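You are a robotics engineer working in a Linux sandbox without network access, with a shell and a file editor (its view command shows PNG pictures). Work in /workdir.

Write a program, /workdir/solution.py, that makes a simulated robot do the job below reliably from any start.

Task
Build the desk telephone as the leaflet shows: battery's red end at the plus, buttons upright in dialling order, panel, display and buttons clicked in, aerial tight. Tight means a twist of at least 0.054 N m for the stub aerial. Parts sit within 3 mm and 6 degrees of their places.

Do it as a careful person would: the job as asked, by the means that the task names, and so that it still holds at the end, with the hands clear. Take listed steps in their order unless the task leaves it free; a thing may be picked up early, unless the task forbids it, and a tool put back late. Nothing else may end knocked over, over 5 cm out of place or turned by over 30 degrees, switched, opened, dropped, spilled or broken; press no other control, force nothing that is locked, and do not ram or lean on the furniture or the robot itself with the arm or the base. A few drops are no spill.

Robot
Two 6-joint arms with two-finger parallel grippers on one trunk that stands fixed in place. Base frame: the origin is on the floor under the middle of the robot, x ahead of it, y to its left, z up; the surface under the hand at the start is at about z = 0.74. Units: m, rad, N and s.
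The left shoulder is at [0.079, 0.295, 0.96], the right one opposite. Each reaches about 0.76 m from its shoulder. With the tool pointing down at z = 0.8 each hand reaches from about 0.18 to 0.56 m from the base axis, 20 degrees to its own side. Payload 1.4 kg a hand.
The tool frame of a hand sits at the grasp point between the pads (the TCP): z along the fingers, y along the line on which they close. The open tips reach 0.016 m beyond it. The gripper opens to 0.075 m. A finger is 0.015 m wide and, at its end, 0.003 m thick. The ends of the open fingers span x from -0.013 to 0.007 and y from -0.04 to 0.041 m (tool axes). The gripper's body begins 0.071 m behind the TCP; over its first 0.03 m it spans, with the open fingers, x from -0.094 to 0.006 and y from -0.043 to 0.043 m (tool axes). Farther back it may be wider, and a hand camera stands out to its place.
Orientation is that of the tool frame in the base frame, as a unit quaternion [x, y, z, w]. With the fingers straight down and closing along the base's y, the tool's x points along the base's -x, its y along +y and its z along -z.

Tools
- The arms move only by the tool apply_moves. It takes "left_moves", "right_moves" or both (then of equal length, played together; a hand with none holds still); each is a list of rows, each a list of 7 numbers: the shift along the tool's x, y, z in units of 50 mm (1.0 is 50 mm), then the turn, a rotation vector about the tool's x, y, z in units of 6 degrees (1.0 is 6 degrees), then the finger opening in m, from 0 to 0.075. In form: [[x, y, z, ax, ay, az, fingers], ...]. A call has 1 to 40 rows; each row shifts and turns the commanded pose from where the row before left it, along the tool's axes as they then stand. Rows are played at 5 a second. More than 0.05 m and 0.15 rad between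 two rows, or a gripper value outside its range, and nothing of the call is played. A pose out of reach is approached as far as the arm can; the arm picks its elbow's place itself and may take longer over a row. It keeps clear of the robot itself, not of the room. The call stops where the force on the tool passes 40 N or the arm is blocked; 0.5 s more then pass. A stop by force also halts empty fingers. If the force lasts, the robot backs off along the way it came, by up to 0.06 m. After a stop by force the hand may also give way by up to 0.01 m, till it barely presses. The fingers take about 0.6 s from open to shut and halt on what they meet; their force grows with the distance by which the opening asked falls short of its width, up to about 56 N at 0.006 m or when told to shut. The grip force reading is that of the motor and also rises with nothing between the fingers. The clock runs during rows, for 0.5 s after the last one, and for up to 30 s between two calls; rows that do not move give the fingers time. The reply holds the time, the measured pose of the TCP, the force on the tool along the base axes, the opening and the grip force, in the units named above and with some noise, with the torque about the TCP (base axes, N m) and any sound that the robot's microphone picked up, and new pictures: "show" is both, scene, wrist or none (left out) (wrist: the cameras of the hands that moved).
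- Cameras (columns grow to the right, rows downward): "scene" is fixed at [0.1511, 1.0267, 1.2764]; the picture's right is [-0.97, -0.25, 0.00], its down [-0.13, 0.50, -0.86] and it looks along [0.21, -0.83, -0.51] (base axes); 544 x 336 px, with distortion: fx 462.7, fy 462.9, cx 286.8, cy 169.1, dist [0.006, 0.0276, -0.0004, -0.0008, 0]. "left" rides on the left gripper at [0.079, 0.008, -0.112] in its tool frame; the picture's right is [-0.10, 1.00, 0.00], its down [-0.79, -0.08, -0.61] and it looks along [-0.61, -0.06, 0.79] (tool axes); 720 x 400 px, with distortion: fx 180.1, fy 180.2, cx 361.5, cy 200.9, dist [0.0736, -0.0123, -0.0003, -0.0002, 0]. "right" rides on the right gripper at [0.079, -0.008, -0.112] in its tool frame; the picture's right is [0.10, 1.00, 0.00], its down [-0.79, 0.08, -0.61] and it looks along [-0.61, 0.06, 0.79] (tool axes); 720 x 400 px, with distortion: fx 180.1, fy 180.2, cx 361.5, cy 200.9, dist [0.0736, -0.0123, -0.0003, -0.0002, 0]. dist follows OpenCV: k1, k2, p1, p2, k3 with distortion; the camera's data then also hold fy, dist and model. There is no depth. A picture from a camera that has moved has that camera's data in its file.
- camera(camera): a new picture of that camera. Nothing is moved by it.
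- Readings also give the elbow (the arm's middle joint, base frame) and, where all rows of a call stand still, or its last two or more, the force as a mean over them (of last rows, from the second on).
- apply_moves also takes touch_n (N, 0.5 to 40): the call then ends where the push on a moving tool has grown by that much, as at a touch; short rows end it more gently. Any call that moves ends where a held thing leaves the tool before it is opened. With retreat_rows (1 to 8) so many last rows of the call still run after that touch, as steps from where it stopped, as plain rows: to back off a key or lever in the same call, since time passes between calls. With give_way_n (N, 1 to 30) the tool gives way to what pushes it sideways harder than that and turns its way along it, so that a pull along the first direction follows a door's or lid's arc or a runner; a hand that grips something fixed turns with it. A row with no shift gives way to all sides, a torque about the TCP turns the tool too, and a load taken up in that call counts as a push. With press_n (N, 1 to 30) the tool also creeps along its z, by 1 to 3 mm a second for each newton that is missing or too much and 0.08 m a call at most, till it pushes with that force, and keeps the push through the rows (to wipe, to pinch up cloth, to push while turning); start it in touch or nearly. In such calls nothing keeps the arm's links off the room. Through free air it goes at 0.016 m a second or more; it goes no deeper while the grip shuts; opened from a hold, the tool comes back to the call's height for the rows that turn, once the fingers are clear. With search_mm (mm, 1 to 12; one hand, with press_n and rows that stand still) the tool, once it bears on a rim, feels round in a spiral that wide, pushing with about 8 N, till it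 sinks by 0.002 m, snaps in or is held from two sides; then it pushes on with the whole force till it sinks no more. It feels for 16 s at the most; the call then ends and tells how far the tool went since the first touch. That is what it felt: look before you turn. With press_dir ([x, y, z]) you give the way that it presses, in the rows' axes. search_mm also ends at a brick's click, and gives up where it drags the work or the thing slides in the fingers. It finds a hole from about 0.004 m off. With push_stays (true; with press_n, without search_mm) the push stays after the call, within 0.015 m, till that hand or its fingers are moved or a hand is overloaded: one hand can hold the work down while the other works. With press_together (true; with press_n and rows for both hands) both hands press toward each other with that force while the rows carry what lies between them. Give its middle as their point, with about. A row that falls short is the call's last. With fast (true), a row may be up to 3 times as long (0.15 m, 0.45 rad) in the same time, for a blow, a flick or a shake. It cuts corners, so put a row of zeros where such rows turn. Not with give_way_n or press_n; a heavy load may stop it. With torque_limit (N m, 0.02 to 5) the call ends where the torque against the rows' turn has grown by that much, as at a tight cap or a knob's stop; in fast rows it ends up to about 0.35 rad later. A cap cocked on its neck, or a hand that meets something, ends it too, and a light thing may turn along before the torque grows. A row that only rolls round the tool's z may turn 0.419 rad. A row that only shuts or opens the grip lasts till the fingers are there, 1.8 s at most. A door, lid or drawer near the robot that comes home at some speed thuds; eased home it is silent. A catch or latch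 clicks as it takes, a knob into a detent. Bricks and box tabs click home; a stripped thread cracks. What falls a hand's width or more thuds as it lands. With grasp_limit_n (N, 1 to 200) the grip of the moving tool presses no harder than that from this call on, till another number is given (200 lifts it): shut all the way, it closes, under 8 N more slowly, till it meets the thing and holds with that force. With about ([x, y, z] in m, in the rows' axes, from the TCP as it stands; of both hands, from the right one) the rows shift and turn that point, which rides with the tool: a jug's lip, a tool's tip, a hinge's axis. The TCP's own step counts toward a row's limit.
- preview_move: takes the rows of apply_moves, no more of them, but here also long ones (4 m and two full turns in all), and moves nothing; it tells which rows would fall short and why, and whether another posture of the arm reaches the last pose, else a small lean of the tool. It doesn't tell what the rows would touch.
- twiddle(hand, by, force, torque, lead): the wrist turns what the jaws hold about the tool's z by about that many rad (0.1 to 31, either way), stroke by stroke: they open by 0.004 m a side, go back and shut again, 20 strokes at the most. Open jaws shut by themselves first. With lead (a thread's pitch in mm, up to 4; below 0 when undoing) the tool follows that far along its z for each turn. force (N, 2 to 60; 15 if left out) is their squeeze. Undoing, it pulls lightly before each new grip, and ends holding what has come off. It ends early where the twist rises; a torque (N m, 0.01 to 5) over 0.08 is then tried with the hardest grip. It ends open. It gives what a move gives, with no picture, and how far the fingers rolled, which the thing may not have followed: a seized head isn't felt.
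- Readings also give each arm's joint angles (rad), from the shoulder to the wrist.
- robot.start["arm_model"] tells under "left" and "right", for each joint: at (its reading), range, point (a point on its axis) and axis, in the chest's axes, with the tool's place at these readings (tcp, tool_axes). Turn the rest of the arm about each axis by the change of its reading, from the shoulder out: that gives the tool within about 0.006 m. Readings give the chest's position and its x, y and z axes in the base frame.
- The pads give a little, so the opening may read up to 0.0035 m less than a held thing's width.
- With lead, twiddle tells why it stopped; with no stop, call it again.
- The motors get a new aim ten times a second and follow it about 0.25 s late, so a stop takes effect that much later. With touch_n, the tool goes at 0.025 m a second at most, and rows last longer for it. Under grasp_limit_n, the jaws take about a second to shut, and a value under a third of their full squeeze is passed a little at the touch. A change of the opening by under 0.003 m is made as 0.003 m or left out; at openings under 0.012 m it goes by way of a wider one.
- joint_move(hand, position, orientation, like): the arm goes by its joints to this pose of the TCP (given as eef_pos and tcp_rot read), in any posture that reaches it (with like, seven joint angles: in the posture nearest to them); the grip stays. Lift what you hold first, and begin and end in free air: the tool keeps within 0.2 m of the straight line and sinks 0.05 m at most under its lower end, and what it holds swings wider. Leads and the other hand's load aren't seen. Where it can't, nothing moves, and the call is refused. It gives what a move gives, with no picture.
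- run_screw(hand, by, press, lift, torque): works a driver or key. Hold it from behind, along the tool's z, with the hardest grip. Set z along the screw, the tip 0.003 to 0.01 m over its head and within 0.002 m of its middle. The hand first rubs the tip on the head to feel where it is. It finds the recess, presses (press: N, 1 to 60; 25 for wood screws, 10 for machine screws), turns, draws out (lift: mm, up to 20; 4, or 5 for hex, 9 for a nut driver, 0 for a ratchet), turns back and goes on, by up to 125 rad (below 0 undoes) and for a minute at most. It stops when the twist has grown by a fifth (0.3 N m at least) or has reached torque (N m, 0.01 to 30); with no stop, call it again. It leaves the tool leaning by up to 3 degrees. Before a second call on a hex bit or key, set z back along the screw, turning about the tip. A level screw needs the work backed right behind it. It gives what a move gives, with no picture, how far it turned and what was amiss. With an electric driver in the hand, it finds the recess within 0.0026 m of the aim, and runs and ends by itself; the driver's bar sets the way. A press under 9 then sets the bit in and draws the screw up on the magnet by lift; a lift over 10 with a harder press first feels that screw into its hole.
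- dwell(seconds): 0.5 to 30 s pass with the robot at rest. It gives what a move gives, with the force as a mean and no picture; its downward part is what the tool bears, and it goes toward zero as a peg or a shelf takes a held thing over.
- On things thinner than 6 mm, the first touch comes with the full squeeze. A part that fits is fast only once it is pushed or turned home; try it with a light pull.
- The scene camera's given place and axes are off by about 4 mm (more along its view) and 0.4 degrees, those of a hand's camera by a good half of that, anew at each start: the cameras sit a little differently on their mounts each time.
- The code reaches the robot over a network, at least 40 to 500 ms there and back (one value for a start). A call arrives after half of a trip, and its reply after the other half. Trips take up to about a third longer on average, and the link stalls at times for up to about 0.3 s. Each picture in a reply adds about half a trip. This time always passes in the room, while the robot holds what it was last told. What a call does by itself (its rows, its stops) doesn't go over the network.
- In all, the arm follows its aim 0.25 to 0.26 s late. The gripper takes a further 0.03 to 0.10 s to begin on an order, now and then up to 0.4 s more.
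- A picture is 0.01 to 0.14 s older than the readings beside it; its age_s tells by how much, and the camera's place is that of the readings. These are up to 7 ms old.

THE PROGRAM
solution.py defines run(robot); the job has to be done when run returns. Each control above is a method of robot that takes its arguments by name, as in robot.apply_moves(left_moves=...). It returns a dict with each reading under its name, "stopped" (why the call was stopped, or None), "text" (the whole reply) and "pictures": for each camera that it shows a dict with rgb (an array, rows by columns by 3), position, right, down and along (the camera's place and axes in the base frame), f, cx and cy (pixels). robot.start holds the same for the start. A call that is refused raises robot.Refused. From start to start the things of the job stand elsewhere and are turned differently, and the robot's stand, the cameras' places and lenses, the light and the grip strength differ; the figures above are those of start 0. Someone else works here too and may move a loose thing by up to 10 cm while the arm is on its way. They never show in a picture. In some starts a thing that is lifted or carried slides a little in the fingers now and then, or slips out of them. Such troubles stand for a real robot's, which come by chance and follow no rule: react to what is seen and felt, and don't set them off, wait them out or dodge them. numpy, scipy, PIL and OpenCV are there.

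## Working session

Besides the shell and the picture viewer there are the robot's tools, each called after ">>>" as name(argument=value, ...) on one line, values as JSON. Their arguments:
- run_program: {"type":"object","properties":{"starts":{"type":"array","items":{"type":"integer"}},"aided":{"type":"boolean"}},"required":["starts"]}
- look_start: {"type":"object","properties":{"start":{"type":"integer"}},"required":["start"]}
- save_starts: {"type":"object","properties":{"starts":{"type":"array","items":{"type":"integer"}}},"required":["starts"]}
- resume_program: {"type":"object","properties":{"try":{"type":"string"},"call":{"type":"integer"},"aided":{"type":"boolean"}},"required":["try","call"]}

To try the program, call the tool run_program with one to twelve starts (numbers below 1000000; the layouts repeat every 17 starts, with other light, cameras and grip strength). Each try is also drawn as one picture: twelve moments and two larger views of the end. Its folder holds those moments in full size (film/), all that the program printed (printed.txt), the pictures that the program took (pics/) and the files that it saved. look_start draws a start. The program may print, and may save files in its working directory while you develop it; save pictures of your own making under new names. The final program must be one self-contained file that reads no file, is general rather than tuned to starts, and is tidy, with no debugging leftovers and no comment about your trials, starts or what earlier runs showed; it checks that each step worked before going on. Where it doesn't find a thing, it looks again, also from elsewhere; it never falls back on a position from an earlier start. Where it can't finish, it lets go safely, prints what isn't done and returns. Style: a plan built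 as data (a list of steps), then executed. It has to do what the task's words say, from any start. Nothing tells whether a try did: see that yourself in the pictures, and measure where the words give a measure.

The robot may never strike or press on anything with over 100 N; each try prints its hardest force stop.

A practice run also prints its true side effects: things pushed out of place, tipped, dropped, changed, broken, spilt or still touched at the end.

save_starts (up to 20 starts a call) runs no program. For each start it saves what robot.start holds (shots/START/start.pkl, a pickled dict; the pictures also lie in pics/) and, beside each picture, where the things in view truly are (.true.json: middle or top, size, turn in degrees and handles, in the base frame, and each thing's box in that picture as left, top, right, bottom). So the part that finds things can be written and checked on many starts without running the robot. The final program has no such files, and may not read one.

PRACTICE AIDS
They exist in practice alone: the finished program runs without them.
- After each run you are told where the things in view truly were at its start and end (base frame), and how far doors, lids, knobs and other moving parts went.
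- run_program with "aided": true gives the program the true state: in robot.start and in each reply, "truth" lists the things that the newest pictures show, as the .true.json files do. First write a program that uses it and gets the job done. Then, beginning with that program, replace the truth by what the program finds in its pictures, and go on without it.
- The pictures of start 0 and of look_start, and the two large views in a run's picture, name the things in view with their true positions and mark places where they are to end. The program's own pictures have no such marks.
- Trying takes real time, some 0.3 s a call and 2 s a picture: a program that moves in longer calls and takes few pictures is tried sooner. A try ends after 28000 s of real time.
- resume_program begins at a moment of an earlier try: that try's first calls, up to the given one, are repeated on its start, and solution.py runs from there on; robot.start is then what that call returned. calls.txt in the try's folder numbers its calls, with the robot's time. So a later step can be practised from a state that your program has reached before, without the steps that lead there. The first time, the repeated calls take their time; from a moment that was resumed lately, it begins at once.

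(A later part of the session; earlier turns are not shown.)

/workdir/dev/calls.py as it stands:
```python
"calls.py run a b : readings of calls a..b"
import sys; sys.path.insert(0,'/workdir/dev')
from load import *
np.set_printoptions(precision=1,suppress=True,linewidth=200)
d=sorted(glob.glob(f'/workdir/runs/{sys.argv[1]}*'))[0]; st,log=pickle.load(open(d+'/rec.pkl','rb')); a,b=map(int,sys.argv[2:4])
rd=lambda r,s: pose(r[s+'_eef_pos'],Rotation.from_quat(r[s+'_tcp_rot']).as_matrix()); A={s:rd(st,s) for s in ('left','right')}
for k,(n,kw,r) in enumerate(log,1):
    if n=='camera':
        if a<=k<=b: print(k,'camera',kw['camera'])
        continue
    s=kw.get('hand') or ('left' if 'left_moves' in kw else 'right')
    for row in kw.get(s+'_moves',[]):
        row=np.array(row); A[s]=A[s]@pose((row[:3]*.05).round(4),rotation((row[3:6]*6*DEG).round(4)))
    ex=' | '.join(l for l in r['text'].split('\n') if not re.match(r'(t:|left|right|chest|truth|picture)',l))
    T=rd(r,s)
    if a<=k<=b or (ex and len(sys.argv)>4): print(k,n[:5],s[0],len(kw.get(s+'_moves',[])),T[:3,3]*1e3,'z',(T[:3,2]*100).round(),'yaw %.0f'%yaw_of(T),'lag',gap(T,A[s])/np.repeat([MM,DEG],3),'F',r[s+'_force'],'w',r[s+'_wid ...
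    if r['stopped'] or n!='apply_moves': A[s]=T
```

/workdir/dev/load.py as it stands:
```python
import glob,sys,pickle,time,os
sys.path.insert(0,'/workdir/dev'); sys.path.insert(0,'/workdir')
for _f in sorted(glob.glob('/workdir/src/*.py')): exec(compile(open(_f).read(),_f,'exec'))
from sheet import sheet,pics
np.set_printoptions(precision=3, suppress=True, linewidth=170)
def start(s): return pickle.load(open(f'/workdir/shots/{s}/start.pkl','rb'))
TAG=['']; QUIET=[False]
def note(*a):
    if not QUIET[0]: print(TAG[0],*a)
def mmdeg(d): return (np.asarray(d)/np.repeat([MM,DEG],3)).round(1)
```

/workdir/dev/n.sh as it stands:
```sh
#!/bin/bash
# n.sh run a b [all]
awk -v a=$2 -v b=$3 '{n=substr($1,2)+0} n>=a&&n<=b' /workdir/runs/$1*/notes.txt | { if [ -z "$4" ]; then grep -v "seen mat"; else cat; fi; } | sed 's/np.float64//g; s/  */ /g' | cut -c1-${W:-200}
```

>>> run_program(starts=[102,103,104,105,106,107,108,109])

```text
start 102: the program ran to its end; ended at 1994 s after 914 calls; force stops 0; side effects: none; picture: runs/032_start102/film.png
truly, at the start (base frame, m): telephone base middle [0.381, 0.135, 0.758], turned -94.0 degrees; phone cell pack middle [0.211, 0.363, 0.752], turned -109.0 degrees; round loudspeaker middle [0.425, 0.558, 0.753], turned -55.0 degrees; main circuit board middle [0.498, -0.075, 0.759], turned -90.0 degrees; cordless handset middle [0.365, 0.448, 0.764], turned -90.0 degrees; keypad panel middle [0.365, 0.33, 0.758], turned -90.0 degrees; display unit middle [0.509, -0.261, 0.755], turned -55.0 degrees; number one button middle [0.273, -0.199, 0.753], turned -132.0 degrees; number two button middle [0.344, -0.098, 0.753], turned 53.0 degrees; number three button middle [0.231, -0.085, 0.753], turned -68.0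 degrees; number four button middle [0.364, -0.175, 0.753], turned 78.0 degrees; number five button middle [0.31, -0.082, 0.754], turned -97.0 degrees; number six button middle [0.414, -0.03, 0.754], turned -82.0 degrees; call button middle [0.324, 0.002, 0.753], turned 57.0 degrees; number seven button middle [0.38, -0.123, 0.753], turned 91.0 degrees; number eight button middle [0.232, 0.058, 0.753], turned 148.0 degrees
truly, at the end (base frame, m): telephone base middle [0.382, 0.135, 0.758], turned -94.0 degrees; cordless handset middle [0.385, 0.201, 0.78], turned -93.0 degrees; keypad panel middle [0.38, 0.106, 0.778], turned -93.0 degrees; display unit middle [0.44, 0.116, 0.789], turned -93.0 degrees; number one button middle [0.397, 0.155, 0.781], turned -93.0 degrees; number two button middle [0.395, 0.123, 0.781], turned -93.0 degrees; number three button middle [0.393, 0.091, 0.781], turned -94.0 degrees; number four button middle [0.37, 0.156, 0.781], turned -93.0 degrees; number five button middle [0.368, 0.124, 0.781], turned -94.0 degrees; number six button middle [0.366, 0.092, 0.781], turned -94.0 degrees; call button middle [0.391, 0.059, 0.781], turned -93.0 degrees; number seven button middle [0.343, 0.158, 0.781], turned -93.0 degrees; number eight button middle [0.341, 0.126, 0.781], turned -93.0 degrees; number nine button middle [0.339, 0.094, 0.781], turned -93.0 degrees; star button middle [0.316, 0.16, 0.781], turned -94.0 degrees; number zero button middle [0.314, 0.128, 0.781], turned -94.0 degrees
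Trouble on the way to fit the speaker: the left hand came down on something.
Trouble on the way to fit button 3: the button 3 is not where it was.
Looking for the button 3.
The telephone is built.
calls 914 cpu 230

start 103: the program ran to its end; ended at 1760 s after 783 calls; force stops 0; side effects: none; picture: runs/032_start103/film.png
truly, at the start (base frame, m): telephone base middle [0.515, 0.08, 0.758], turned -90.0 degrees; phone cell pack middle [0.389, 0.358, 0.752], turned -96.0 degrees; round loudspeaker middle [0.45, 0.416, 0.753], turned 118.0 degrees; main circuit board middle [0.648, -0.125, 0.759], turned -90.0 degrees; cordless handset middle [0.587, 0.402, 0.764], turned -96.0 degrees; keypad panel middle [0.515, 0.28, 0.758], turned -90.0 degrees; display unit middle [0.413, -0.329, 0.755], turned 43.0 degrees; number one button middle [0.395, -0.244, 0.753], turned -166.0 degrees; number two button middle [0.512, -0.132, 0.754], turned -86.0 degrees; number three button middle [0.376, -0.12, 0.753], turned 81.0 degrees; number four button middle [0.496, -0.263, 0.753], turned 172.0 degrees; number five button middle [0.46, -0.132, 0.754], turned -97.0 degrees; number six button middle [0.565, -0.041, 0.753], turned 99.0 degrees; call button middle [0.46, -0.08, 0.754], turned -87.0 degrees; number seven button middle [0.532, -0.187, 0.753], turned -42.0 degrees; number eight button middle [0.361, -0.008, 0.753], turned -34.0 degrees
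truly, at the end (base frame, m): telephone base middle [0.486, 0.065, 0.758], turned -135.0 degrees; cordless handset middle [0.587, 0.402, 0.764], turned -96.0 degrees; keypad panel middle [0.465, 0.045, 0.778], turned -135.0 degrees; display unit middle [0.517, 0.012, 0.789], turned -135.0 degrees; number one button middle [0.511, 0.07, 0.781], turned -136.0 degrees; number two button middle [0.488, 0.047, 0.781], turned -136.0 degrees; number three button middle [0.465, 0.025, 0.781], turned -136.0 degrees; number four button middle [0.492, 0.089, 0.781], turned -136.0 degrees; number five button middle [0.469, 0.067, 0.781], turned -135.0 degrees; number six button middle [0.446, 0.044, 0.781], turned -135.0 degrees; call button middle [0.442, 0.002, 0.781], turned -135.0 degrees; number seven button middle [0.473, 0.108, 0.781], turned -135.0 degrees; number eight button middle [0.45, 0.086, 0.781], turned -135.0 degrees; number nine button middle [0.427, 0.063, 0.781], turned -136.0 degrees; star button middle [0.454, 0.127, 0.781], turned -135.0 degrees; number zero button middle [0.431, 0.105, 0.781], turned -135.0 degrees
Trouble on the way to screw the aerial tight: the right arm can't reach there.
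Trouble on the way to screw the aerial tight: the right arm can't reach there.
Trouble on the way to screw the aerial tight: the right arm can't reach there.
Trouble on the way to screw the aerial tight: the right arm can't reach there.
Trouble on the way to screw the aerial tight: the right arm can't reach there.
Trouble on the way to screw the aerial tight: the right arm can't reach there.
Not done: screw the aerial tight; lay the handset in its cradle; take the hands clear
calls 783 cpu 189

start 104: the program ran to its end; ended at 164 s after 72 calls; force stops 0; side effects: none; picture: runs/032_start104/film.png
truly, at the start (base frame, m): telephone base middle [0.465, -0.02, 0.758], turned -90.0 degrees; phone cell pack middle [0.364, 0.308, 0.752], turned -77.0 degrees; round loudspeaker middle [0.325, 0.38, 0.753], turned -3.0 degrees; main circuit board middle [0.598, -0.225, 0.759], turned -90.0 degrees; cordless handset middle [0.505, 0.387, 0.764], turned 72.0 degrees; keypad panel middle [0.465, 0.18, 0.758], turned -90.0 degrees; display unit middle [0.445, -0.392, 0.755], turned -179.0 degrees; number one button middle [0.332, -0.33, 0.753], turned 50.0 degrees; number two button middle [0.478, -0.233, 0.753], turned 171.0 degrees; number three button middle [0.373, -0.252, 0.753], turned 176.0 degrees; number four button middle [0.448, -0.318, 0.753], turned -178.0 degrees; number five button middle [0.41, -0.232, 0.754], turned -97.0 degrees; number six button middle [0.5, -0.155, 0.753], turned 7.0 degrees; call button middle [0.393, -0.161, 0.753], turned 106.0 degrees; number seven button middle [0.462, -0.284, 0.754], turned -96.0 degrees; number eight button middle [0.317, -0.157, 0.753], turned 28.0 degrees
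truly, at the end (base frame, m): telephone base middle [0.463, -0.025, 0.758], turned -90.0 degrees; phone cell pack middle [0.364, 0.308, 0.752], turned -77.0 degrees; round loudspeaker middle [0.325, 0.38, 0.753], turned -3.0 degrees; main circuit board middle [0.598, -0.225, 0.759], turned -90.0 degrees; cordless handset middle [0.505, 0.387, 0.764], turned 72.0 degrees; keypad panel middle [0.465, 0.18, 0.758], turned -90.0 degrees; display unit middle [0.445, -0.392, 0.755], turned -179.0 degrees; number one button middle [0.332, -0.33, 0.753], turned 50.0 degrees; number two button middle [0.478, -0.233, 0.753], turned 171.0 degrees; number three button middle [0.373, -0.252, 0.753], turned 176.0 degrees; number four button middle [0.448, -0.318, 0.753], turned -178.0 degrees; number five button middle [0.41, -0.232, 0.754], turned -97.0 degrees; number six button middle [0.5, -0.155, 0.753], turned 7.0 degrees; call button middle [0.393, -0.161, 0.753], turned 106.0 degrees; number seven button middle [0.462, -0.284, 0.754], turned -96.0 degrees; number eight button middle [0.317, -0.157, 0.753], turned 28.0 degrees
Trouble on the way to set the base in place: the left arm was held up: stopped in row 1 (left hand): the held thing left the tool; the commanded pose is now the measured one.
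Trouble on the way to set the base in place: the base is no longer seen in the fingers.
Trouble on the way to set the base in place: the base is no longer seen in the fingers.
Trouble on the way to set the base in place: the base is no longer seen in the fingers.
Trouble on the way to set the base in place: the base is no longer seen in the fingers.
Trouble on the way to set the base in place: the base is no longer seen in the fingers.
Trouble on the way to take the hands clear: the base is no longer seen in the fingers.
Trouble on the way to take the hands clear: the base is no longer seen in the fingers.
Trouble on the way to take the hands clear: the base is no longer seen in the fingers.
Trouble on the way to take the hands clear: the base is no longer seen in the fingers.
Trouble on the way to take the hands clear: the base is no longer seen in the fingers.
Trouble on the way to take the hands clear: the base is no longer seen in the fingers.
Not done: set the base in place; fit the speaker; fit the battery; fit the board; fit the panel; fit the display; fit button call; fit button 1; fit button 2; fit button 3; fit button 4; fit button 5; fit button 6; fit button 7; fit button 8; fit button 9; fit button *; fit button 0; fit button #; stand the aerial on its stud; screw the aerial tight; lay the handset in its cradle; take the hands clear
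calls 72 cpu 74

start 105: the program ran to its end; ended at 174 s after 57 calls; force stops 0; side effects: none; picture: runs/032_start105/film.png
truly, at the start (base frame, m): telephone base middle [0.507, 0.075, 0.758], turned 158.0 degrees; phone cell pack middle [0.521, 0.404, 0.752], turned -23.0 degrees; round loudspeaker middle [0.44, 0.477, 0.753], turned -159.0 degrees; main circuit board middle [0.648, -0.125, 0.759], turned -90.0 degrees; cordless handset middle [0.619, 0.472, 0.764], turned -19.0 degrees; keypad panel middle [0.515, 0.28, 0.758], turned -90.0 degrees; display unit middle [0.659, -0.239, 0.755], turned -96.0 degrees; number one button middle [0.428, -0.218, 0.753], turned -85.0 degrees; number two button middle [0.531, -0.124, 0.753], turned 75.0 degrees; number three button middle [0.408, -0.132, 0.754], turned -91.0 degrees; number four button middle [0.542, -0.23, 0.753], turned -115.0 degrees; number five button middle [0.46, -0.132, 0.754], turned -97.0 degrees; number six button middle [0.586, -0.082, 0.753], turned 174.0 degrees; call button middle [0.46, -0.08, 0.754], turned -87.0 degrees; number seven button middle [0.512, -0.184, 0.754], turned -96.0 degrees; number eight button middle [0.343, -0.003, 0.75], turned 164.0 degrees
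truly, at the end (base frame, m): telephone base middle [0.565, 0.082, 0.758], turned 158.0 degrees; phone cell pack middle [0.521, 0.404, 0.752], turned -23.0 degrees; round loudspeaker middle [0.44, 0.477, 0.753], turned -159.0 degrees; main circuit board middle [0.648, -0.125, 0.759], turned -90.0 degrees; cordless handset middle [0.619, 0.472, 0.764], turned -19.0 degrees; keypad panel middle [0.515, 0.28, 0.758], turned -90.0 degrees; display unit middle [0.659, -0.239, 0.755], turned -96.0 degrees; number one button middle [0.428, -0.218, 0.753], turned -85.0 degrees; number two button middle [0.531, -0.124, 0.753], turned 75.0 degrees; number three button middle [0.408, -0.132, 0.754], turned -91.0 degrees; number four button middle [0.542, -0.23, 0.753], turned -115.0 degrees; number five button middle [0.46, -0.132, 0.754], turned -97.0 degrees; number six button middle [0.586, -0.082, 0.753], turned 174.0 degrees; call button middle [0.46, -0.08, 0.754], turned -87.0 degrees; number seven button middle [0.512, -0.184, 0.754], turned -96.0 degrees; number eight button middle [0.343, -0.003, 0.75], turned 164.0 degrees
Trouble on the way to set the base in place: the base is not where it was.
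Trouble on the way to set the base in place: the base is not where it was.
Trouble on the way to set the base in place: the base is not where it was.
Trouble on the way to set the base in place: the base is not where it was.
Trouble on the way to set the base in place: the base is not where it was.
Trouble on the way to set the base in place: the base is not where it was.
Not done: set the base in place; fit the speaker; fit the battery; fit the board; fit the panel; fit the display; fit button call; fit button 1; fit button 2; fit button 3; fit button 4; fit button 5; fit button 6; fit button 7; fit button 8; fit button 9; fit button *; fit button 0; fit button #; stand the aerial on its stud; screw the aerial tight; lay the handset in its cradle; take the hands clear
calls 57 cpu 105

start 106: the program ran to its end; ended at 1949 s after 880 calls; force stops 0; side effects: none; picture: runs/032_start106/film.png
truly, at the start (base frame, m): telephone base middle [0.465, -0.07, 0.758], turned -90.0 degrees; phone cell pack middle [0.324, 0.216, 0.752], turned -137.0 degrees; round loudspeaker middle [0.302, 0.042, 0.753], turned -168.0 degrees; main circuit board middle [0.598, -0.275, 0.759], turned -90.0 degrees; cordless handset middle [0.513, 0.286, 0.764], turned -50.0 degrees; keypad panel middle [0.465, 0.13, 0.758], turned -90.0 degrees; display unit middle [0.624, -0.441, 0.755], turned -72.0 degrees; number one button middle [0.342, -0.386, 0.753], turned -17.0 degrees; number two button middle [0.462, -0.282, 0.754], turned -86.0 degrees; number three button middle [0.345, -0.267, 0.753], turned -108.0 degrees; number four button middle [0.462, -0.386, 0.754], turned -89.0 degrees; number five button middle [0.41, -0.282, 0.754], turned -97.0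 degrees; number six button middle [0.512, -0.252, 0.753], turned 7.0 degrees; call button middle [0.41, -0.23, 0.754], turned -87.0 degrees; number seven button middle [0.462, -0.334, 0.754], turned -96.0 degrees; number eight button middle [0.338, -0.151, 0.753], turned -149.0 degrees
truly, at the end (base frame, m): telephone base middle [0.447, -0.1, 0.758], turned -165.0 degrees; cordless handset middle [0.511, -0.084, 0.78], turned -166.0 degrees; keypad panel middle [0.419, -0.107, 0.778], turned -165.0 degrees; display unit middle [0.448, -0.162, 0.789], turned -165.0 degrees; number one button middle [0.471, -0.108, 0.781], turned -165.0 degrees; number two button middle [0.44, -0.116, 0.781], turned -166.0 degrees; number three button middle [0.409, -0.124, 0.781], turned -165.0 degrees; number four button middle [0.464, -0.082, 0.781], turned -166.0 degrees; number five button middle [0.433, -0.09, 0.781], turned -166.0 degrees; number six button middle [0.402, -0.098, 0.781], turned -166.0 degrees; call button middle [0.378, -0.132, 0.781], turned -166.0 degrees; number seven button middle [0.457, -0.056, 0.781], turned -166.0 degrees; number eight button middle [0.426, -0.064, 0.781], turned -166.0 degrees; number nine button middle [0.395, -0.072, 0.781], turned -166.0 degrees; star button middle [0.451, -0.03, 0.781], turned -165.0 degrees; number zero button middle [0.42, -0.038, 0.781], turned -166.0 degrees
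Trouble on the way to fit the display: the display does not click in.
Trouble on the way to fit the display: the display has not stayed in its seat.
Looking for the button *.
Trouble on the way to fit button #: the button # does not go in.
The telephone is built.
calls 880 cpu 177

start 107: the program ran to its end; ended at 2638 s after 1169 calls; force stops 0; side effects: dp handset on the floor; picture: runs/032_start107/film.png
truly, at the start (base frame, m): telephone base middle [0.49, 0.085, 0.758], turned -2.0 degrees; phone cell pack middle [0.379, 0.391, 0.752], turned -25.0 degrees; round loudspeaker middle [0.328, 0.477, 0.753], turned -16.0 degrees; main circuit board middle [0.545, -0.139, 0.759], turned -90.0 degrees; cordless handset middle [0.265, 0.356, 0.764], turned -175.0 degrees; keypad panel middle [0.411, 0.266, 0.758], turned -90.0 degrees; display unit middle [0.351, -0.322, 0.755], turned -18.0 degrees; number one button middle [0.305, -0.25, 0.754], turned -94.0 degrees; number two button middle [0.409, -0.146, 0.754], turned -86.0 degrees; number three button middle [0.314, -0.176, 0.753], turned 26.0 degrees; number four button middle [0.452, -0.227, 0.753], turned 120.0 degrees; number five button middle [0.379, -0.148, 0.753], turned 103.0 degrees; number six button middle [0.472, -0.077, 0.753], turned 111.0 degrees; call button middle [0.385, -0.057, 0.753], turned 37.0 degrees; number seven button middle [0.409, -0.198, 0.754], turned -96.0 degrees; number eight button middle [0.253, -0.055, 0.753], turned -89.0 degrees
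truly, at the end (base frame, m): telephone base middle [0.338, 0.066, 0.758], turned -89.0 degrees; keypad panel middle [0.338, 0.037, 0.778], turned -89.0 degrees; display unit middle [0.398, 0.051, 0.789], turned -90.0 degrees; number one button middle [0.351, 0.087, 0.781], turned -90.0 degrees; number two button middle [0.352, 0.055, 0.781], turned -90.0 degrees; number three button middle [0.352, 0.023, 0.781], turned -88.0 degrees; number four button middle [0.324, 0.087, 0.781], turned -90.0 degrees; number five button middle [0.325, 0.055, 0.781], turned -89.0 degrees; number six button middle [0.325, 0.023, 0.781], turned -89.0 degrees; call button middle [0.352, -0.009, 0.781], turned -89.0 degrees; number seven button middle [0.297, 0.086, 0.781], turned -90.0 degrees; number eight button middle [0.298, 0.054, 0.781], turned -89.0 degrees; number nine button middle [0.298, 0.022, 0.781], turned -89.0 degrees; star button middle [0.27, 0.086, 0.781], turned -90.0 degrees; number zero button middle [0.271, 0.054, 0.781], turned -89.0 degrees; hash button middle [0.271, 0.022, 0.781], turned -89.0 degrees
Trouble on the way to fit button 2: the right arm was held up: stopped in row 5 (right hand): the held thing left the tool; the commanded pose is now the measured one.
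Looking for the button 2.
Looking for the button 3.
Looking for the button 8.
Looking for the button 9.
Trouble on the way to lay the handset in its cradle: the fingers missed the handset.
Looking for the handset.
Trouble on the way to lay the handset in its cradle: can't find the handset.
Looking for the handset.
Trouble on the way to lay the handset in its cradle: the left arm was held up: out of reach.
Looking for the handset.
Trouble on the way to lay the handset in its cradle: can't find the handset.
Looking for the handset.
Trouble on the way to lay the handset in its cradle: can't find the handset.
Looking for the handset.
Trouble on the way to lay the handset in its cradle: can't find the handset.
Not done: lay the handset in its cradle; take the hands clear
calls 1169 cpu 324

start 108: the program ran to its end; ended at 1671 s after 810 calls; force stops 0; side effects: none; picture: runs/032_start108/film.png
truly, at the start (base frame, m): telephone base middle [0.365, 0.08, 0.758], turned -90.0 degrees; phone cell pack middle [0.465, 0.479, 0.752], turned 137.0 degrees; round loudspeaker middle [0.211, 0.512, 0.753], turned -23.0 degrees; main circuit board middle [0.498, -0.125, 0.759], turned -90.0 degrees; cordless handset middle [0.334, 0.402, 0.764], turned 92.0 degrees; keypad panel middle [0.365, 0.28, 0.758], turned -90.0 degrees; display unit middle [0.479, -0.312, 0.755], turned 9.0 degrees; number one button middle [0.258, -0.236, 0.754], turned -94.0 degrees; number two button middle [0.362, -0.132, 0.754], turned -86.0 degrees; number three button middle [0.258, -0.132, 0.754], turned -91.0 degrees; number four button middle [0.362, -0.236, 0.754], turned -89.0 degrees; number five button middle [0.31, -0.132, 0.754], turned -97.0 degrees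; number six button middle [0.43, -0.088, 0.753], turned 103.0 degrees; call button middle [0.28, -0.039, 0.753], turned 12.0 degrees; number seven button middle [0.362, -0.184, 0.754], turned -96.0 degrees; number eight button middle [0.202, -0.107, 0.752], turned -43.0 degrees
truly, at the end (base frame, m): telephone base middle [0.376, 0.08, 0.758], turned -86.0 degrees; cordless handset middle [0.372, 0.146, 0.78], turned 94.0 degrees; keypad panel middle [0.378, 0.051, 0.778], turned -86.0 degrees; display unit middle [0.437, 0.069, 0.789], turned -86.0 degrees; number one button middle [0.389, 0.102, 0.781], turned -86.0 degrees; number two button middle [0.391, 0.07, 0.781], turned -86.0 degrees; number three button middle [0.393, 0.038, 0.781], turned -86.0 degrees; number four button middle [0.362, 0.1, 0.781], turned -86.0 degrees; number five button middle [0.364, 0.068, 0.781], turned -86.0 degrees; number six button middle [0.366, 0.036, 0.781], turned -86.0 degrees; call button middle [0.395, 0.006, 0.781], turned -86.0 degrees; number seven button middle [0.335, 0.098, 0.781], turned -86.0 degrees; number eight button middle [0.337, 0.066, 0.781], turned -86.0 degrees; number nine button middle [0.339, 0.034, 0.781], turned -86.0 degrees; star button middle [0.308, 0.096, 0.781], turned -85.0 degrees; number zero button middle [0.31, 0.064, 0.781], turned -86.0 degrees
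The telephone is built.
calls 810 cpu 182

start 109: the program did not end by itself; ended at 69 s after 30 calls; force stops 0; side effects: none; picture: runs/032_start109/film.png
truly, at the start (base frame, m): telephone base middle [0.465, 0.03, 0.758], turned -90.0 degrees; phone cell pack middle [0.353, 0.434, 0.752], turned 20.0 degrees; round loudspeaker middle [0.321, 0.265, 0.753], turned 138.0 degrees; main circuit board middle [0.598, -0.175, 0.759], turned -90.0 degrees; cordless handset middle [0.585, 0.386, 0.764], turned 40.0 degrees; keypad panel middle [0.465, 0.23, 0.758], turned -90.0 degrees; display unit middle [0.384, -0.387, 0.755], turned 102.0 degrees; number one button middle [0.358, -0.286, 0.754], turned -94.0 degrees; number two button middle [0.448, -0.191, 0.753], turned -43.0 degrees; number three button middle [0.361, -0.2, 0.753], turned 95.0 degrees; number four button middle [0.496, -0.261, 0.753], turned 149.0 degrees; number five button middle [0.41, -0.182, 0.754], turned -97.0 degrees; number six button middle [0.519, -0.115, 0.753], turned 15.0 degrees; call button middle [0.384, -0.135, 0.753], turned 172.0 degrees; number seven button middle [0.488, -0.219, 0.753], turned 172.0 degrees; number eight button middle [0.306, -0.047, 0.753], turned -41.0 degrees
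truly, at the end (base frame, m): telephone base middle [0.465, 0.03, 0.758], turned -90.0 degrees; phone cell pack middle [0.353, 0.434, 0.752], turned 20.0 degrees; round loudspeaker middle [0.321, 0.265, 0.753], turned 138.0 degrees; main circuit board middle [0.598, -0.175, 0.759], turned -90.0 degrees; cordless handset middle [0.585, 0.386, 0.764], turned 40.0 degrees; keypad panel middle [0.465, 0.23, 0.758], turned -90.0 degrees; display unit middle [0.384, -0.387, 0.755], turned 102.0 degrees; number two button middle [0.448, -0.191, 0.753], turned -43.0 degrees; number four button middle [0.496, -0.261, 0.753], turned 149.0 degrees; number five button middle [0.458, -0.135, 0.754], turned -107.0 degrees; number six button middle [0.519, -0.115, 0.753], turned 15.0 degrees; call button middle [0.384, -0.135, 0.753], turned 172.0 degrees; number seven button middle [0.488, -0.219, 0.753], turned 172.0 degrees; number eight button middle [0.306, -0.047, 0.753], turned -41.0 degrees; number nine button middle [0.396, -0.273, 0.753], turned 5.0 degrees; star button middle [0.481, -0.155, 0.753], turned -34.0 degrees
```

```bash
cd /workdir; ls runs/032_start109; cat runs/032_start109/printed.txt; tail -3 runs/032_start109/calls.txt; free -m; for s in 102 106 108; do echo == $s; grep -h "stroke\|MEND" runs/032_start$s/notes.txt | cut -c1-150; done
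```

```text
calls.txt
film
film.png
pics
printed.txt
solution.py
28 65.0 s apply_moves
29 67.7 s apply_moves
30 68.5 s apply_moves
               total        used        free      shared  buff/cache   available
Mem:            3984         293        3750          13         129        3691
Swap:              0           0           0
== 102
#812   strokes left 90 0.5777672388865135
#820    stroke [1.1 0.6 0.4] 1.55 0.0122 0.03 [5.9, -4.1, 2.4] None []
#826    stroke [-0.3  1.8 -2.4] 1.53 0.0122 0.02 [3.4, -2.2, 5.7] None []
#835    stroke [-1.4  1.3 -1.8] 1.55 0.0122 0.03 [3.0, -1.9, 2.8] None []
#842    stroke [-0.5  1.3 -2.7] 1.54 0.0122 0.02 [-1.7, 1.2, 2.6] None []
#849    stroke [-1.8  0.3 -0.6] 1.55 0.0122 0.02 [2.6, -1.1, 7.2] None []
#854    stroke [ 0.  -1.2 -0.5] 1.54 0.0122 0.02 [2.5, -2.8, 2.5] None []
#861    stroke [-1.   2.1 -2.8] 1.55 0.0122 0.07 [4.0, -2.6, 4.7] None []
#868    stroke [-1.   0.8 -2.3] 1.56 0.0122 0.04 [5.1, -3.1, 4.6] None []
#875    stroke [-1.6  0.4 -1.5] 1.55 0.0122 0.04 [3.1, -1.7, 5.1] None []
#882    stroke [-1.3  0.5 -1.1] 1.55 0.0119 0.05 [2.0, -1.8, 7.0] None []
#887    stroke [-0.9  0.1 -1.1] 0.05 0.0119 0.0 [-1.3, 1.2, 1.8] stopped in row 4 (left hand): the torque grew by the amount asked; the commanded pose
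== 106
#760   strokes right 90 0.5000107882638458
#768    stroke [ 0.2  0.  -1. ] 1.56 0.0122 0.02 [2.1, -1.1, 5.0] None []
#774    stroke [-2.1 -0.2 -0.7] 0.13 0.0122 -0.02 [-0.1, 0.3, 2.0] stopped in row 5 (right hand): the torque grew by the amount asked; the commanded p
#779    stroke [ 0.5  0.4 -0.6] 1.55 0.0122 0.04 [1.6, -0.9, 4.4] None []
#785    stroke [-1.3 -1.4  0.1] 1.55 0.0122 0.07 [2.1, 0.4, 5.9] None []
#790    stroke [-1.2 -0.8 -0.4] 1.56 0.0122 0.05 [2.9, 0.9, 3.0] None []
#797    stroke [-2.4  1.2  0.3] 1.56 0.0122 0.01 [2.1, -0.9, 7.6] None []
#804    stroke [-1.4 -1.1 -0.4] 1.55 0.0122 0.02 [2.3, 0.9, 4.7] None []
#809    stroke [-1.1  0.1  0.3] 1.55 0.0122 0.04 [-1.6, -0.5, 0.8] None []
#815    stroke [-1.8  1.  -0. ] 1.56 0.0122 0.03 [1.1, 0.3, 6.6] None []
#820    stroke [-0.8 -1.1 -0.5] 1.55 0.0122 0.05 [3.1, 0.0, 3.2] None []
#826    stroke [-2.1  1.4  0.1] 1.57 0.0122 0.04 [3.8, 0.6, 3.7] None []
#833    stroke [-1.1  1.7  0.5] 1.56 0.0122 0.03 [1.2, 0.0, 8.1] None []
#838    stroke [-1.4  0.4 -0.3] 1.47 0.0122 -0.11 [-4.5, -0.2, 0.0] stopped in row 36 (right hand): the torque grew by the amount asked; the commanded
#844    stroke [-1.  -1.8 -1.1] 0.15 0.0122 -0.03 [0.8, 0.3, 2.4] stopped in row 5 (right hand): the torque grew by the amount asked; the commanded po
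#849    stroke [ 0.6  1.2 -0.9] 0.03 0.0122 -0.11 [0.3, 0.2, 1.3] stopped in row 3 (right hand): the torque grew by the amount asked; the commanded po
== 108
#675   strokes left 60 1.1472924571282865
#684    stroke [ 0.3 -0.8 -0. ] 1.04 0.0122 0.04 [-7.4, 4.5, -0.2] None []
#691    stroke [ 2.7 -2.2  4.2] 1.02 0.0122 0.05 [-8.3, 4.1, -0.4] None []
#699    stroke [ 2.4 -2.1  2.9] 1.01 0.0122 0.02 [-7.5, 4.9, -0.7] None []
#706    stroke [ 2.8 -0.9  2. ] 1.02 0.0122 0.03 [-6.6, 2.9, 0.6] None []
#713    stroke [ 2.6 -0.8  3.3] 0.17 0.0122 -0.04 [4.9, -3.4, 3.5] stopped in row 6 (left hand): the torque grew by the amount asked; the commanded po
#719    stroke [ 0.9 -1.7  3.2] 1.01 0.0122 0.06 [0.1, -0.9, 1.9] None []
#726    stroke [ 3.  -1.5  3.9] 1.03 0.0122 0.06 [-6.9, 3.8, 0.5] None []
#733    stroke [ 3.5 -2.   3. ] 1.01 0.0122 0.06 [-4.5, 3.0, 0.9] None []
#739    stroke [ 2.5 -0.8  2.9] 1.03 0.0122 0.06 [-6.8, 6.0, 0.7] None []
#746    stroke [ 5.  -1.7  3.6] 1.02 0.0122 0.06 [-6.7, 5.3, -2.5] None []
#753    stroke [7.6 1.2 3.4] 1.03 0.0122 0.02 [3.0, -1.9, 5.9] None []
#760    stroke [ 2.4 -1.   3.2] 1.03 0.0122 0.04 [-5.5, 4.0, -0.1] None []
#767    stroke [ 5.4 -0.7  3.1] 1.01 0.0122 0.04 [-7.5, 4.0, 0.2] None []
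#774    stroke [ 2.4 -0.6  3.7] 1.03 0.0122 0.03 [-3.9, 3.2, 0.1] None []
#782    stroke [ 5.3 -1.3  3.8] 0.04 0.0122 -0.07 [4.8, -3.0, 4.4] stopped in row 4 (left hand): the torque grew by the amount asked; the commanded po
```

View /workdir/runs/032_start108/film.png

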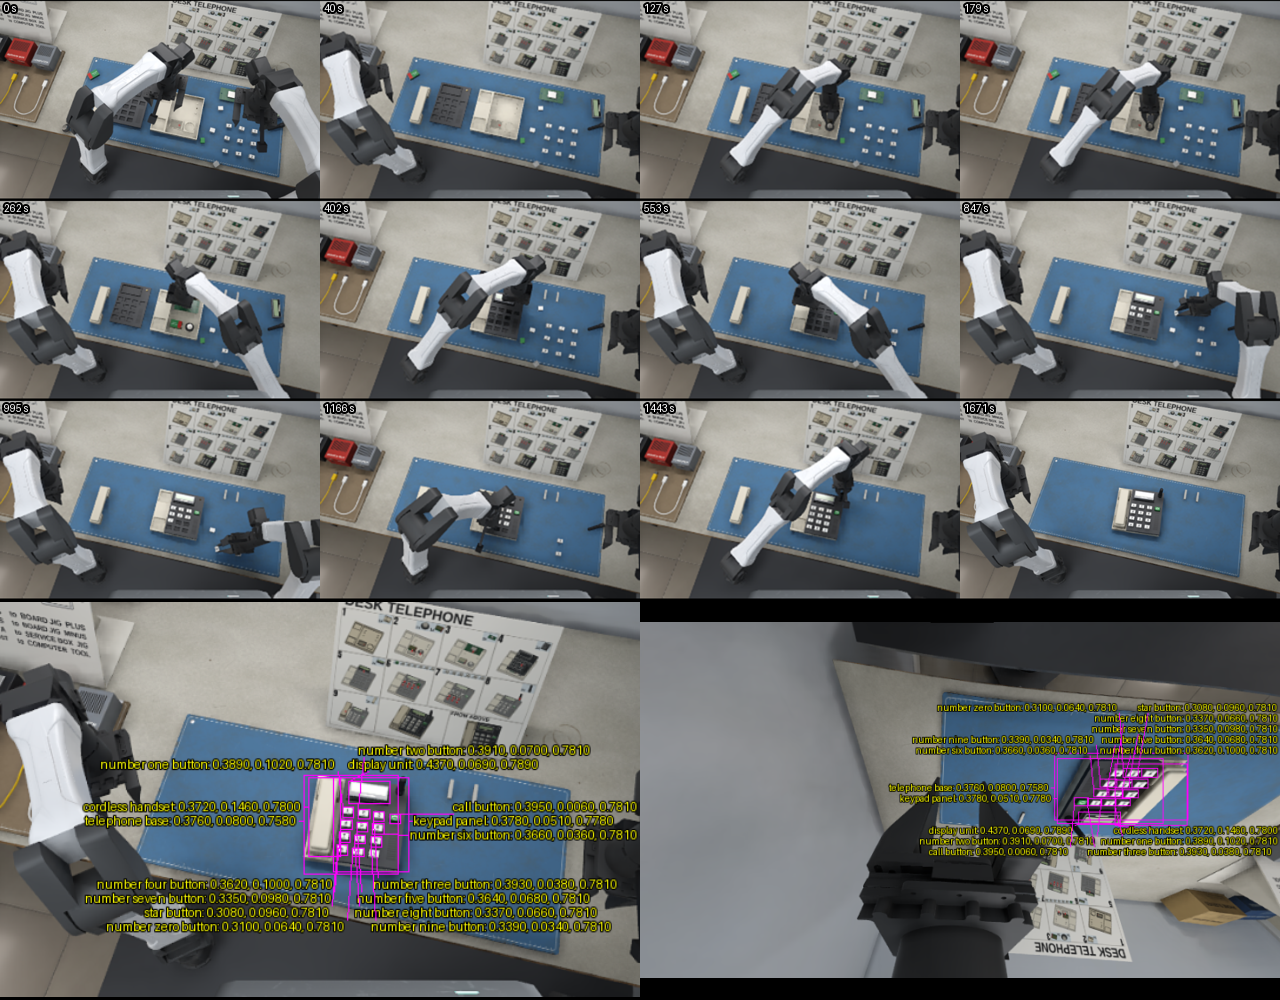

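```bash
cd /workdir; cat dev/snap.py dev/replay.py; dev/n.sh 032_start104 28 60 all; cd dev; python calls.py 032_start104 34 52
```

```text
"snap(run): replays a run; returns {call: (view, world copy, side)} for every located picture. overlay() draws edges."
import sys; sys.path.insert(0,'/workdir/dev')
from replay import *
from sheet import sheet
def snap(run,stop=None,entry='main'):
    d=rundir(run); m=module(d); F=Fake(d,stop); out={}; last=[]
    ol=m.World.locate
    def locate(self,arm,picture,*a,**k):
        v=ol(self,arm,picture,*a,**k); last[:]=[F.k,v,self,arm]; return v
    m.World.locate=locate
    def hook(k,name,kw):
        if last:
            n,v,W,arm=last; last.clear()
            out[n]=types.SimpleNamespace(view=v,side=arm.side,T={k:(None if p.T is None else p.T.copy()) for k,p in W.parts.items()},shape={k:p.shape for k,p in W.parts.items()},
                 held=arm.held and arm.held.name,hold=arm.hold,mount=arm.mount,width=arm.width,tool=v.T@m.inverse(arm.mount),mat=W.mat,W=W)
    F.hook=hook
    cwd=os.getcwd(); os.chdir('/tmp')
    with contextlib.redirect_stdout(io.StringIO()):
        try: getattr(m,entry)(m.Rec(F))
        except BaseException as e: hook(0,0,0)
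    os.chdir(cwd)
    return m,out
def overlay(view,bodies,box=None,z=4,centre=None,size=(160,120)):
    im=cv2.resize((255*(view.rgb/255.)**.75).astype(np.uint8),None,fx=z,fy=z,interpolation=cv2.INTER_CUBIC)
    for b,c in zip(bodies,[(255,0,0),(255,255,0),(0,255,255),(255,0,255),(0,255,0)]*9):
        i=view.seen(b)
        for p in view.project(b.shape.points[i]@b.T[:3,:3].T+b.T[:3,3]): cv2.circle(im,tuple(np.round(((p+.5)*z-.5)*8).astype(int)),8,c,-1,cv2.LINE_AA,3)
    if centre is not None:
        u,v=view.project(np.asarray(centre)); im=cv2.getRectSubPix(im,(int(size[0]*z),int(size[1]*z)),(float(u*z),float(v*z)))
    return im[::-1,::-1].copy()
"Replays a recorded run through its own solution.py; snapshots of the world at each call"
import sys,glob,pickle,copy,cv2,numpy as np,types,io,contextlib,os
sys.path.insert(0,'/workdir/dev'); from pv import files
class End(BaseException): pass
class Fake:
    class Refused(Exception): pass
    def __init__(s,d,stop=None):
        s.start,s.log=pickle.load(open(d+'/rec.pkl','rb')); s.F=files(d); s.k=0; s.stop=stop; s.hook=None
    def __getattr__(s,name):
        def call(**kw):
            if s.hook: s.hook(s.k,name,kw)
            if s.k>=len(s.log) or s.k==s.stop: raise End()
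            n,kw0,r=s.log[s.k]; s.k+=1
            if n!=name: print('diverged at',s.k,n,name); raise End()
            r=copy.deepcopy(r)
            for p in r.get('pictures',{}).values(): p['rgb']=cv2.imread(s.F[s.k])[...,::-1].copy()
            return r
        return call
def rundir(run): return sorted(glob.glob(f'/workdir/runs/{run}*'))[0]
def module(d):
    m=types.ModuleType('sol'); sys.modules['sol']=m; exec(compile(open(d+'/solution.py').read(),d+'/solution.py','exec'),m.__dict__); return m
#28 seen mat 0.48 [0. 0.] cam [-3.8 4.5 -0.8 0. 0.2 -0.1] None
#30 seen mat 0.81 [0. 0.] cam [-0.7 -0.1 0.5 0.1 -0.1 0.2] None
#30 base 0.41/0.49 0.18/0.13 0.15/0.16 0.15/0.12
#30 panel 0.76/0.58 0.20/0.21 0.18/0.26 0.18/0.20
#30 handset 0.55/0.76 0.43/0.23 0.43/0.21 0.41/0.29
#30 board 0.60/0.63
#30 display 0.68/0.59 0.21/0.18 0.20/0.17 0.18/0.17
#30 battery 0.63/0.58 0.07/0.17
#30 speaker 0.71/0.75 0.23/0.22 0.22/0.19 0.20/0.23
#30 aerial 0.72/0.66 0.46/0.27 0.38/0.22 0.16/0.34
#30 button 1 0.78/0.54 0.77/0.58 0.75/0.65 0.73/0.60 0.71/0.60 0.70/0.44 0.70/0.47 0.68/0.39 0.68/0.50 0.67/0.48 0.65/0.47 0.59/0.50 0.56/0.54 0.31/0.26 0.25/0.27 0.25/0.28 0.25/0.28 0.24/0.27 0.23/0.
#30 seen mat 0.72 [0. 0.] cam [ 2.8 -3.9 0.9 1.7 0.5 0.2] base:74 batt:80 pane:61 hand:77 [-0.3 0.6 -0. ]
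#30 seen mat 0.88 [0. 0.] cam [-0.4 -1.4 0.6 0. 0.5 0.1] spea:79 batt:72 pane:66 hand:78 [ 0. 0. -0.]
#30 seen mat 0.35 [0. 0.] cam [-1.4 -0.8 -0.2 -0. 0.6 0. ] base:70 pane:68 hand:84 [ 0. -0.4 -0.1]
#30 seen mat 0.88 [ 1. -1.] cam [ 2.9 0.9 0.6 -0.2 0. 0.1] spea:78 batt:86 pane:64 hand:87 None
#30 seen mat 0.87 [0. 0.] cam [-1.6 -0.5 -1.2 0.2 -0.1 -0.3] base:74 pane:64 [ 0.3 -0. 0.1]
#30 seen mat 0.58 [0. 0.] cam [-1.6 -0. -0.4 0.2 0.2 -0. ] base:74 pane:64 hand:71 [-0.2 -0.1 -0.1]
#30 seen mat 0.87 [1. 0.] cam [-1.4 -0.8 -0.8 0.1 -0.3 -0.1] base:71 pane:73 [-0. 0. 0.1]
#30 seen mat 0.63 [0. 0.] cam [-4.9 -7.2 -5.9 1.5 -3.1 1.6] base:63 disp:73 1:81 2:96 3:91 call:96 4:74 6:72 7:94 *:96 [-0.1 -0.6 -0. ]
#30 seen mat 0.84 [0. 0.] cam [-3.7 -0.5 0.4 0.1 0.1 0.2] boar:78 disp:76 aeri:83 1:96 2:86 3:95 call:95 7:94 8:69 *:76 [0. 0. 0.]
#30 seen mat 0.41 [0. 0.] cam [-3.1 -0.4 -0.1 -0.1 0.5 -0.1] base:61 boar:74 disp:85 aeri:79 1:82 3:83 5:81 6:80 7:97 8:59 9:74 0:67 [-0.1 -0.1 0. ]
#30 seen mat 0.85 [ 0. -1.] cam [-1.9 -0.3 -0.6 0.3 0.3 -0.1] boar:79 disp:87 aeri:67 1:93 2:80 3:87 call:95 6:82 7:83 8:65 *:70 None
#30 seen mat 0.83 [0. 1.] cam [-1.1 0.9 -0.7 0.1 -0.4 0.3] base:73 5:84 6:86 7:76 8:66 9:87 0:87 #:94 [-0.1 -0.1 0. ]
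#30 seen mat 0.40 [ 3. -5.] cam [-8. -1.7 2.2 -0.1 0.4 -0.1] base:47 boar:76 8:63 9:94 0:89 [-4.8 0.3 -0.1]
#30 seen mat 0.84 [ 0. -4.] cam [ 2.1 3.6 -3.7 0.1 -0.3 0.2] base:67 boar:74 5:80 9:84 0:81 #:90 [ 4.9 -3.6 0. ]
#30 base 0.43/0.47 0.17/0.13 0.15/0.16 0.15/0.11
#30 panel 0.79/0.63 0.21/0.24 0.19/0.28 0.19/0.21
#30 handset 0.55/0.79 0.42/0.23 0.42/0.21 0.40/0.29
#30 board 0.52/0.55
#30 display 0.69/0.58 0.21/0.22 0.21/0.17 0.18/0.17
#30 battery 0.62/0.49 0.07/0.16
#30 speaker 0.71/0.74 0.21/0.20 0.21/0.20 0.19/0.22
#30 aerial 0.69/0.61 0.48/0.24 0.39/0.23 0.16/0.27
#30 button 1 0.81/0.62 0.80/0.62 0.79/0.59 0.74/0.64 0.73/0.68 0.71/0.56 0.71/0.57 0.66/0.40 0.65/0.63 0.57/0.37 0.49/0.37 0.49/0.43 0.48/0.55 0.30/0.26 0.25/0.28 0.25/0.27 0.25/0.27 0.24/0.24 0.23/0.
#30 bench 293 now inf best [0.12 0.13 0.14]
#30 choice 25 [ 0.42 -0.04] -165 0.87 0.94 ((1.818104580169928), np.int64(25))
#30 choice 9 [ 0.4 -0.04] 180 0.89 1.02 ((1.818104580169928), np.int64(25))
#30 choice 4 [ 0.39 -0.02] -90 0.92 0.92 ((1.6304693304863536), np.int64(4))
#30 choice 41 [ 0.42 -0.01] 165 1.05 1.61 ((1.6304693304863536), np.int64(4))
#30 choice 1 [ 0.39 -0.04] 90 1.18 1.63 ((1.6304693304863536), np.int64(4))
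#30 choice 52 [ 0.43 -0.04] -120 1.18 1.18 ((1.6304693304863536), np.int64(4))
#30 choice 19 [0.4 0.01] 0 1.24 1.4 ((1.6304693304863536), np.int64(4))
#30 choice 35 [ 0.42 -0.02] -105 1.26 1.26 ((1.6304693304863536), np.int64(4))
#30 choice 31 [ 0.42 -0.02] 105 1.58 2.21 ((1.6304693304863536), np.int64(4))
#30 choice 29 [ 0.42 -0.02] 75 1.62 2.14 ((1.6304693304863536), np.int64(4))
#33 seen mat 0.82 [0. 0.] cam [ 0.1 0.6 0.1 0.3 0.1 -0. ] base:76 [0.2 0. 0.1]
#33 take base left lean 0 sup 0.77 [ 0.1 -0.4 -0.1 0.1 0. 0.1]
#37 seen mat 0.78 [0. 5.] cam [0.9 0.1 0.4 0. 0.1 0.2] base:76 9:71 [ 0.2 -1.4 0. ]
#37 grip [ 0.3 -0.2 0.1 0.2 0.3 -0.1] w 2.7 sup 0.76 [ 0.1 0.3 -0.7 -0.5 -0. -0.1] sz 0.52
#39 TROUBLE set the base in place the left arm was held up: stopped in row 1 (left hand): the held thing left the tool; the commanded pose is now the measured one
#42 seen mat 0.76 [0. 0.] cam [-0.8 -0.3 -0.5 0.2 0.1 -0.1] None
#42 held 0.10 -> 0.11 [-0.3 0.2 0.4 -0.1 -0. 0.3]
#42 wide 0.11 [-0.3 0.2 0.4 -0.1 -0. 0.3]
#42 TROUBLE set the base in place the base is no longer seen in the fingers
#45 seen mat 0.77 [0. 0.] cam [ 0.2 0.1 0.6 -0.2 -0.1 -0.1] None
#45 held 0.11 -> 0.12 [ 0.1 0.4 0.5 0.1 0.8 -0.1]
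#45 wide 0.12 [ 0.1 0.4 0.5 0.1 0.8 -0.1]
#45 TROUBLE set the base in place the base is no longer seen in the fingers
#48 seen mat 0.77 [0. 0.] cam [-0.1 0.1 0.2 0. -0. -0.1] None
#48 held 0.11 -> 0.12 [ 0.4 0.5 -0.3 0.2 0.7 -0.1]
#48 wide 0.12 [ 0.4 0.5 -0.3 0.2 0.7 -0.1]
#48 TROUBLE set the base in place the base is no longer seen in the fingers
#51 seen mat 0.77 [0. 0.] cam [-0.1 0.2 -0. -0. -0. -0. ] None
#51 held 0.11 -> 0.13 [ 0.8 0.4 -0.1 0.1 0.7 -0.4]
#51 wide 0.13 [ 0.8 0.4 -0.1 0.1 0.7 -0.4]
#51 TROUBLE set the base in place the base is no longer seen in the fingers
#54 seen mat 0.77 [0. 0.] cam [ 0.1 -0.2 -0.1 -0. -0. -0. ] None
#54 held 0.12 -> 0.12 [ 0.9 0.4 -0.2 -0.1 0.8 -0.4]
#54 wide 0.12 [ 0.9 0.4 -0.2 -0.1 0.8 -0.4]
#54 TROUBLE set the base in place the base is no longer seen in the fingers
#57 seen mat 0.77 [0. 0.] cam [-0. 0.1 0.1 0.1 0.1 -0. ] None
#57 held 0.11 -> 0.11 [ 0. -0.1 -0. 0.1 0.3 -0.2]
#57 wide 0.11 [ 0. -0.1 -0. 0.1 0.3 -0.2]
#57 TROUBLE take the hands clear the base is no longer seen in the fingers
#60 seen mat 0.77 [0. 0.] cam [ 0.1 0.1 0.3 -0.1 -0.1 -0. ] None
#60 held 0.11 -> 0.13 [ 0.2 0.3 1.1 -0.1 0.5 -0.1]
#60 wide 0.13 [ 0.2 0.3 1.1 -0.1 0.5 -0.1]
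#60 TROUBLE take the hands clear the base is no longer seen in the fingers
34 apply l 3 [375.2 -22.4 784.2] z [  -2.   -3. -100.] yaw 90 lag [-0.3  1.   2.3 -0.1  0.4  0.7] F [0.9, -0.2, 1.0] w 0.0156 
35 apply l 8 [374.4 -23.7 772.9] z [  -1.   -3. -100.] yaw 90 lag [-0.1  0.9  2.4 -0.2  0.3  0.6] F [-1.5, 2.3, 0.9] w 0.0156 
36 apply l 4 [373.2 -24.5 772.7] z [  -2.   -3. -100.] yaw 89 lag [-1.3  0.1  2.2 -0.1  0.3  0.4] F [-1.7, 2.2, 2.7] w 0.0027 
37 apply l 1 [373.2 -24.5 772.7] z [  -2.   -3. -100.] yaw 89 lag [-1.3  0.1  2.2 -0.1  0.3  0.4] F [-2.1, 2.6, 3.0] w 0.0027 
38 apply l 1 [372.9 -25.9 792.9] z [  -2.   -4. -100.] yaw 90 lag [-0.4 -1.6 -4.8 -0.6  0.4  0.1] F [0.6, -0.6, -1.9] w 0.0042 
39 apply l 4 [362.3 -22.8 793.1] z [  -3.   -3. -100.] yaw 89 lag [64.5  0.7 -0.6  0.6  1.1 -0.4] F [0.5, 0.2, -0.5] w 0.0 stopped in row 1 (left hand): the held thing left the tool; the commanded pose is now the measured one
40 apply l 1 [363.  -22.8 814.9] z [  -3.   -3. -100.] yaw 89 lag [ 0.6 -0.2 -3.2 -0.4 -0.2 -0. ] F [0.6, -0.1, -1.5] w 0.0 
41 apply l 5 [357.8   0.4 792.1] z [  -2.   -3. -100.] yaw 75 lag [-3.6  0.6 -1.2  0.4  0.6  0.3] F [2.6, -3.1, -2.0] w 0.0 
42 apply l 1 [358.1   0.1 792.1] z [  -2.   -3. -100.] yaw 75 lag [-3.3  0.3 -1.2  0.2  0.6  0.2] F [3.1, -4.3, -0.6] w 0.0 
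43 apply l 1 [359.   -1.7 814.5] z [  -1.   -4. -100.] yaw 75 lag [ 0.9 -2.  -2.5 -0.6 -0.4  0.1] F [0.2, -0.6, -2.5] w 0.0 
44 apply l 3 [359.7   0.  795.4] z [  -1.   -4. -100.] yaw 75 lag [-2.7  0.1  1.5  0.   0.3  0.2] F [0.3, -0.4, 0.5] w 0.0 
45 apply l 1 [360.2  -0.3 795.3] z [  -1.   -4. -100.] yaw 75 lag [-2.2 -0.2  1.4 -0.   0.2  0.2] F [-0.5, 0.4, 0.3] w 0.0 
46 apply l 1 [362.   -3.1 818.2] z [  -0.   -5. -100.] yaw 75 lag [ 1.8 -3.  -2.2 -0.6 -0.5 -0.1] F [0.2, 0.3, -1.0] w 0.0 
47 apply l 3 [360.    0.4 795.8] z [  -1.   -3. -100.] yaw 75 lag [-2.3  0.2  2.6  0.2  0.4  0.1] F [-3.0, 3.0, 0.9] w 0.0 
48 apply l 1 [360.2   0.3 795.8] z [  -1.   -4. -100.] yaw 75 lag [-2.1  0.1  2.6  0.1  0.3  0.1] F [-3.4, 3.6, 1.7] w 0.0 
49 apply l 1 [361.3  -1.9 819.2] z [  -1.   -4. -100.] yaw 75 lag [ 1.2 -2.4 -1.7 -0.5 -0.3 -0. ] F [-0.8, 0.6, -1.7] w 0.0 
50 apply l 3 [361.1  -0.9 795.6] z [  -1.   -4. -100.] yaw 75 lag [-1.4 -1.2  2.6  0.   0.4  0.1] F [-2.8, 1.5, 1.5] w 0.0 
51 apply l 1 [361.1  -0.9 795.5] z [  -1.   -3. -100.] yaw 75 lag [-1.4 -1.2  2.5  0.2  0.4  0.1] F [-1.2, 2.2, 1.5] w 0.0 
52 apply l 1 [363.   -4.2 817.4] z [  -1.   -4. -100.] yaw 75 lag [ 1.9 -3.5 -3.2 -0.6 -0.5 -0.1] F [0.4, -0.2, -1.4] w 0.0 
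```

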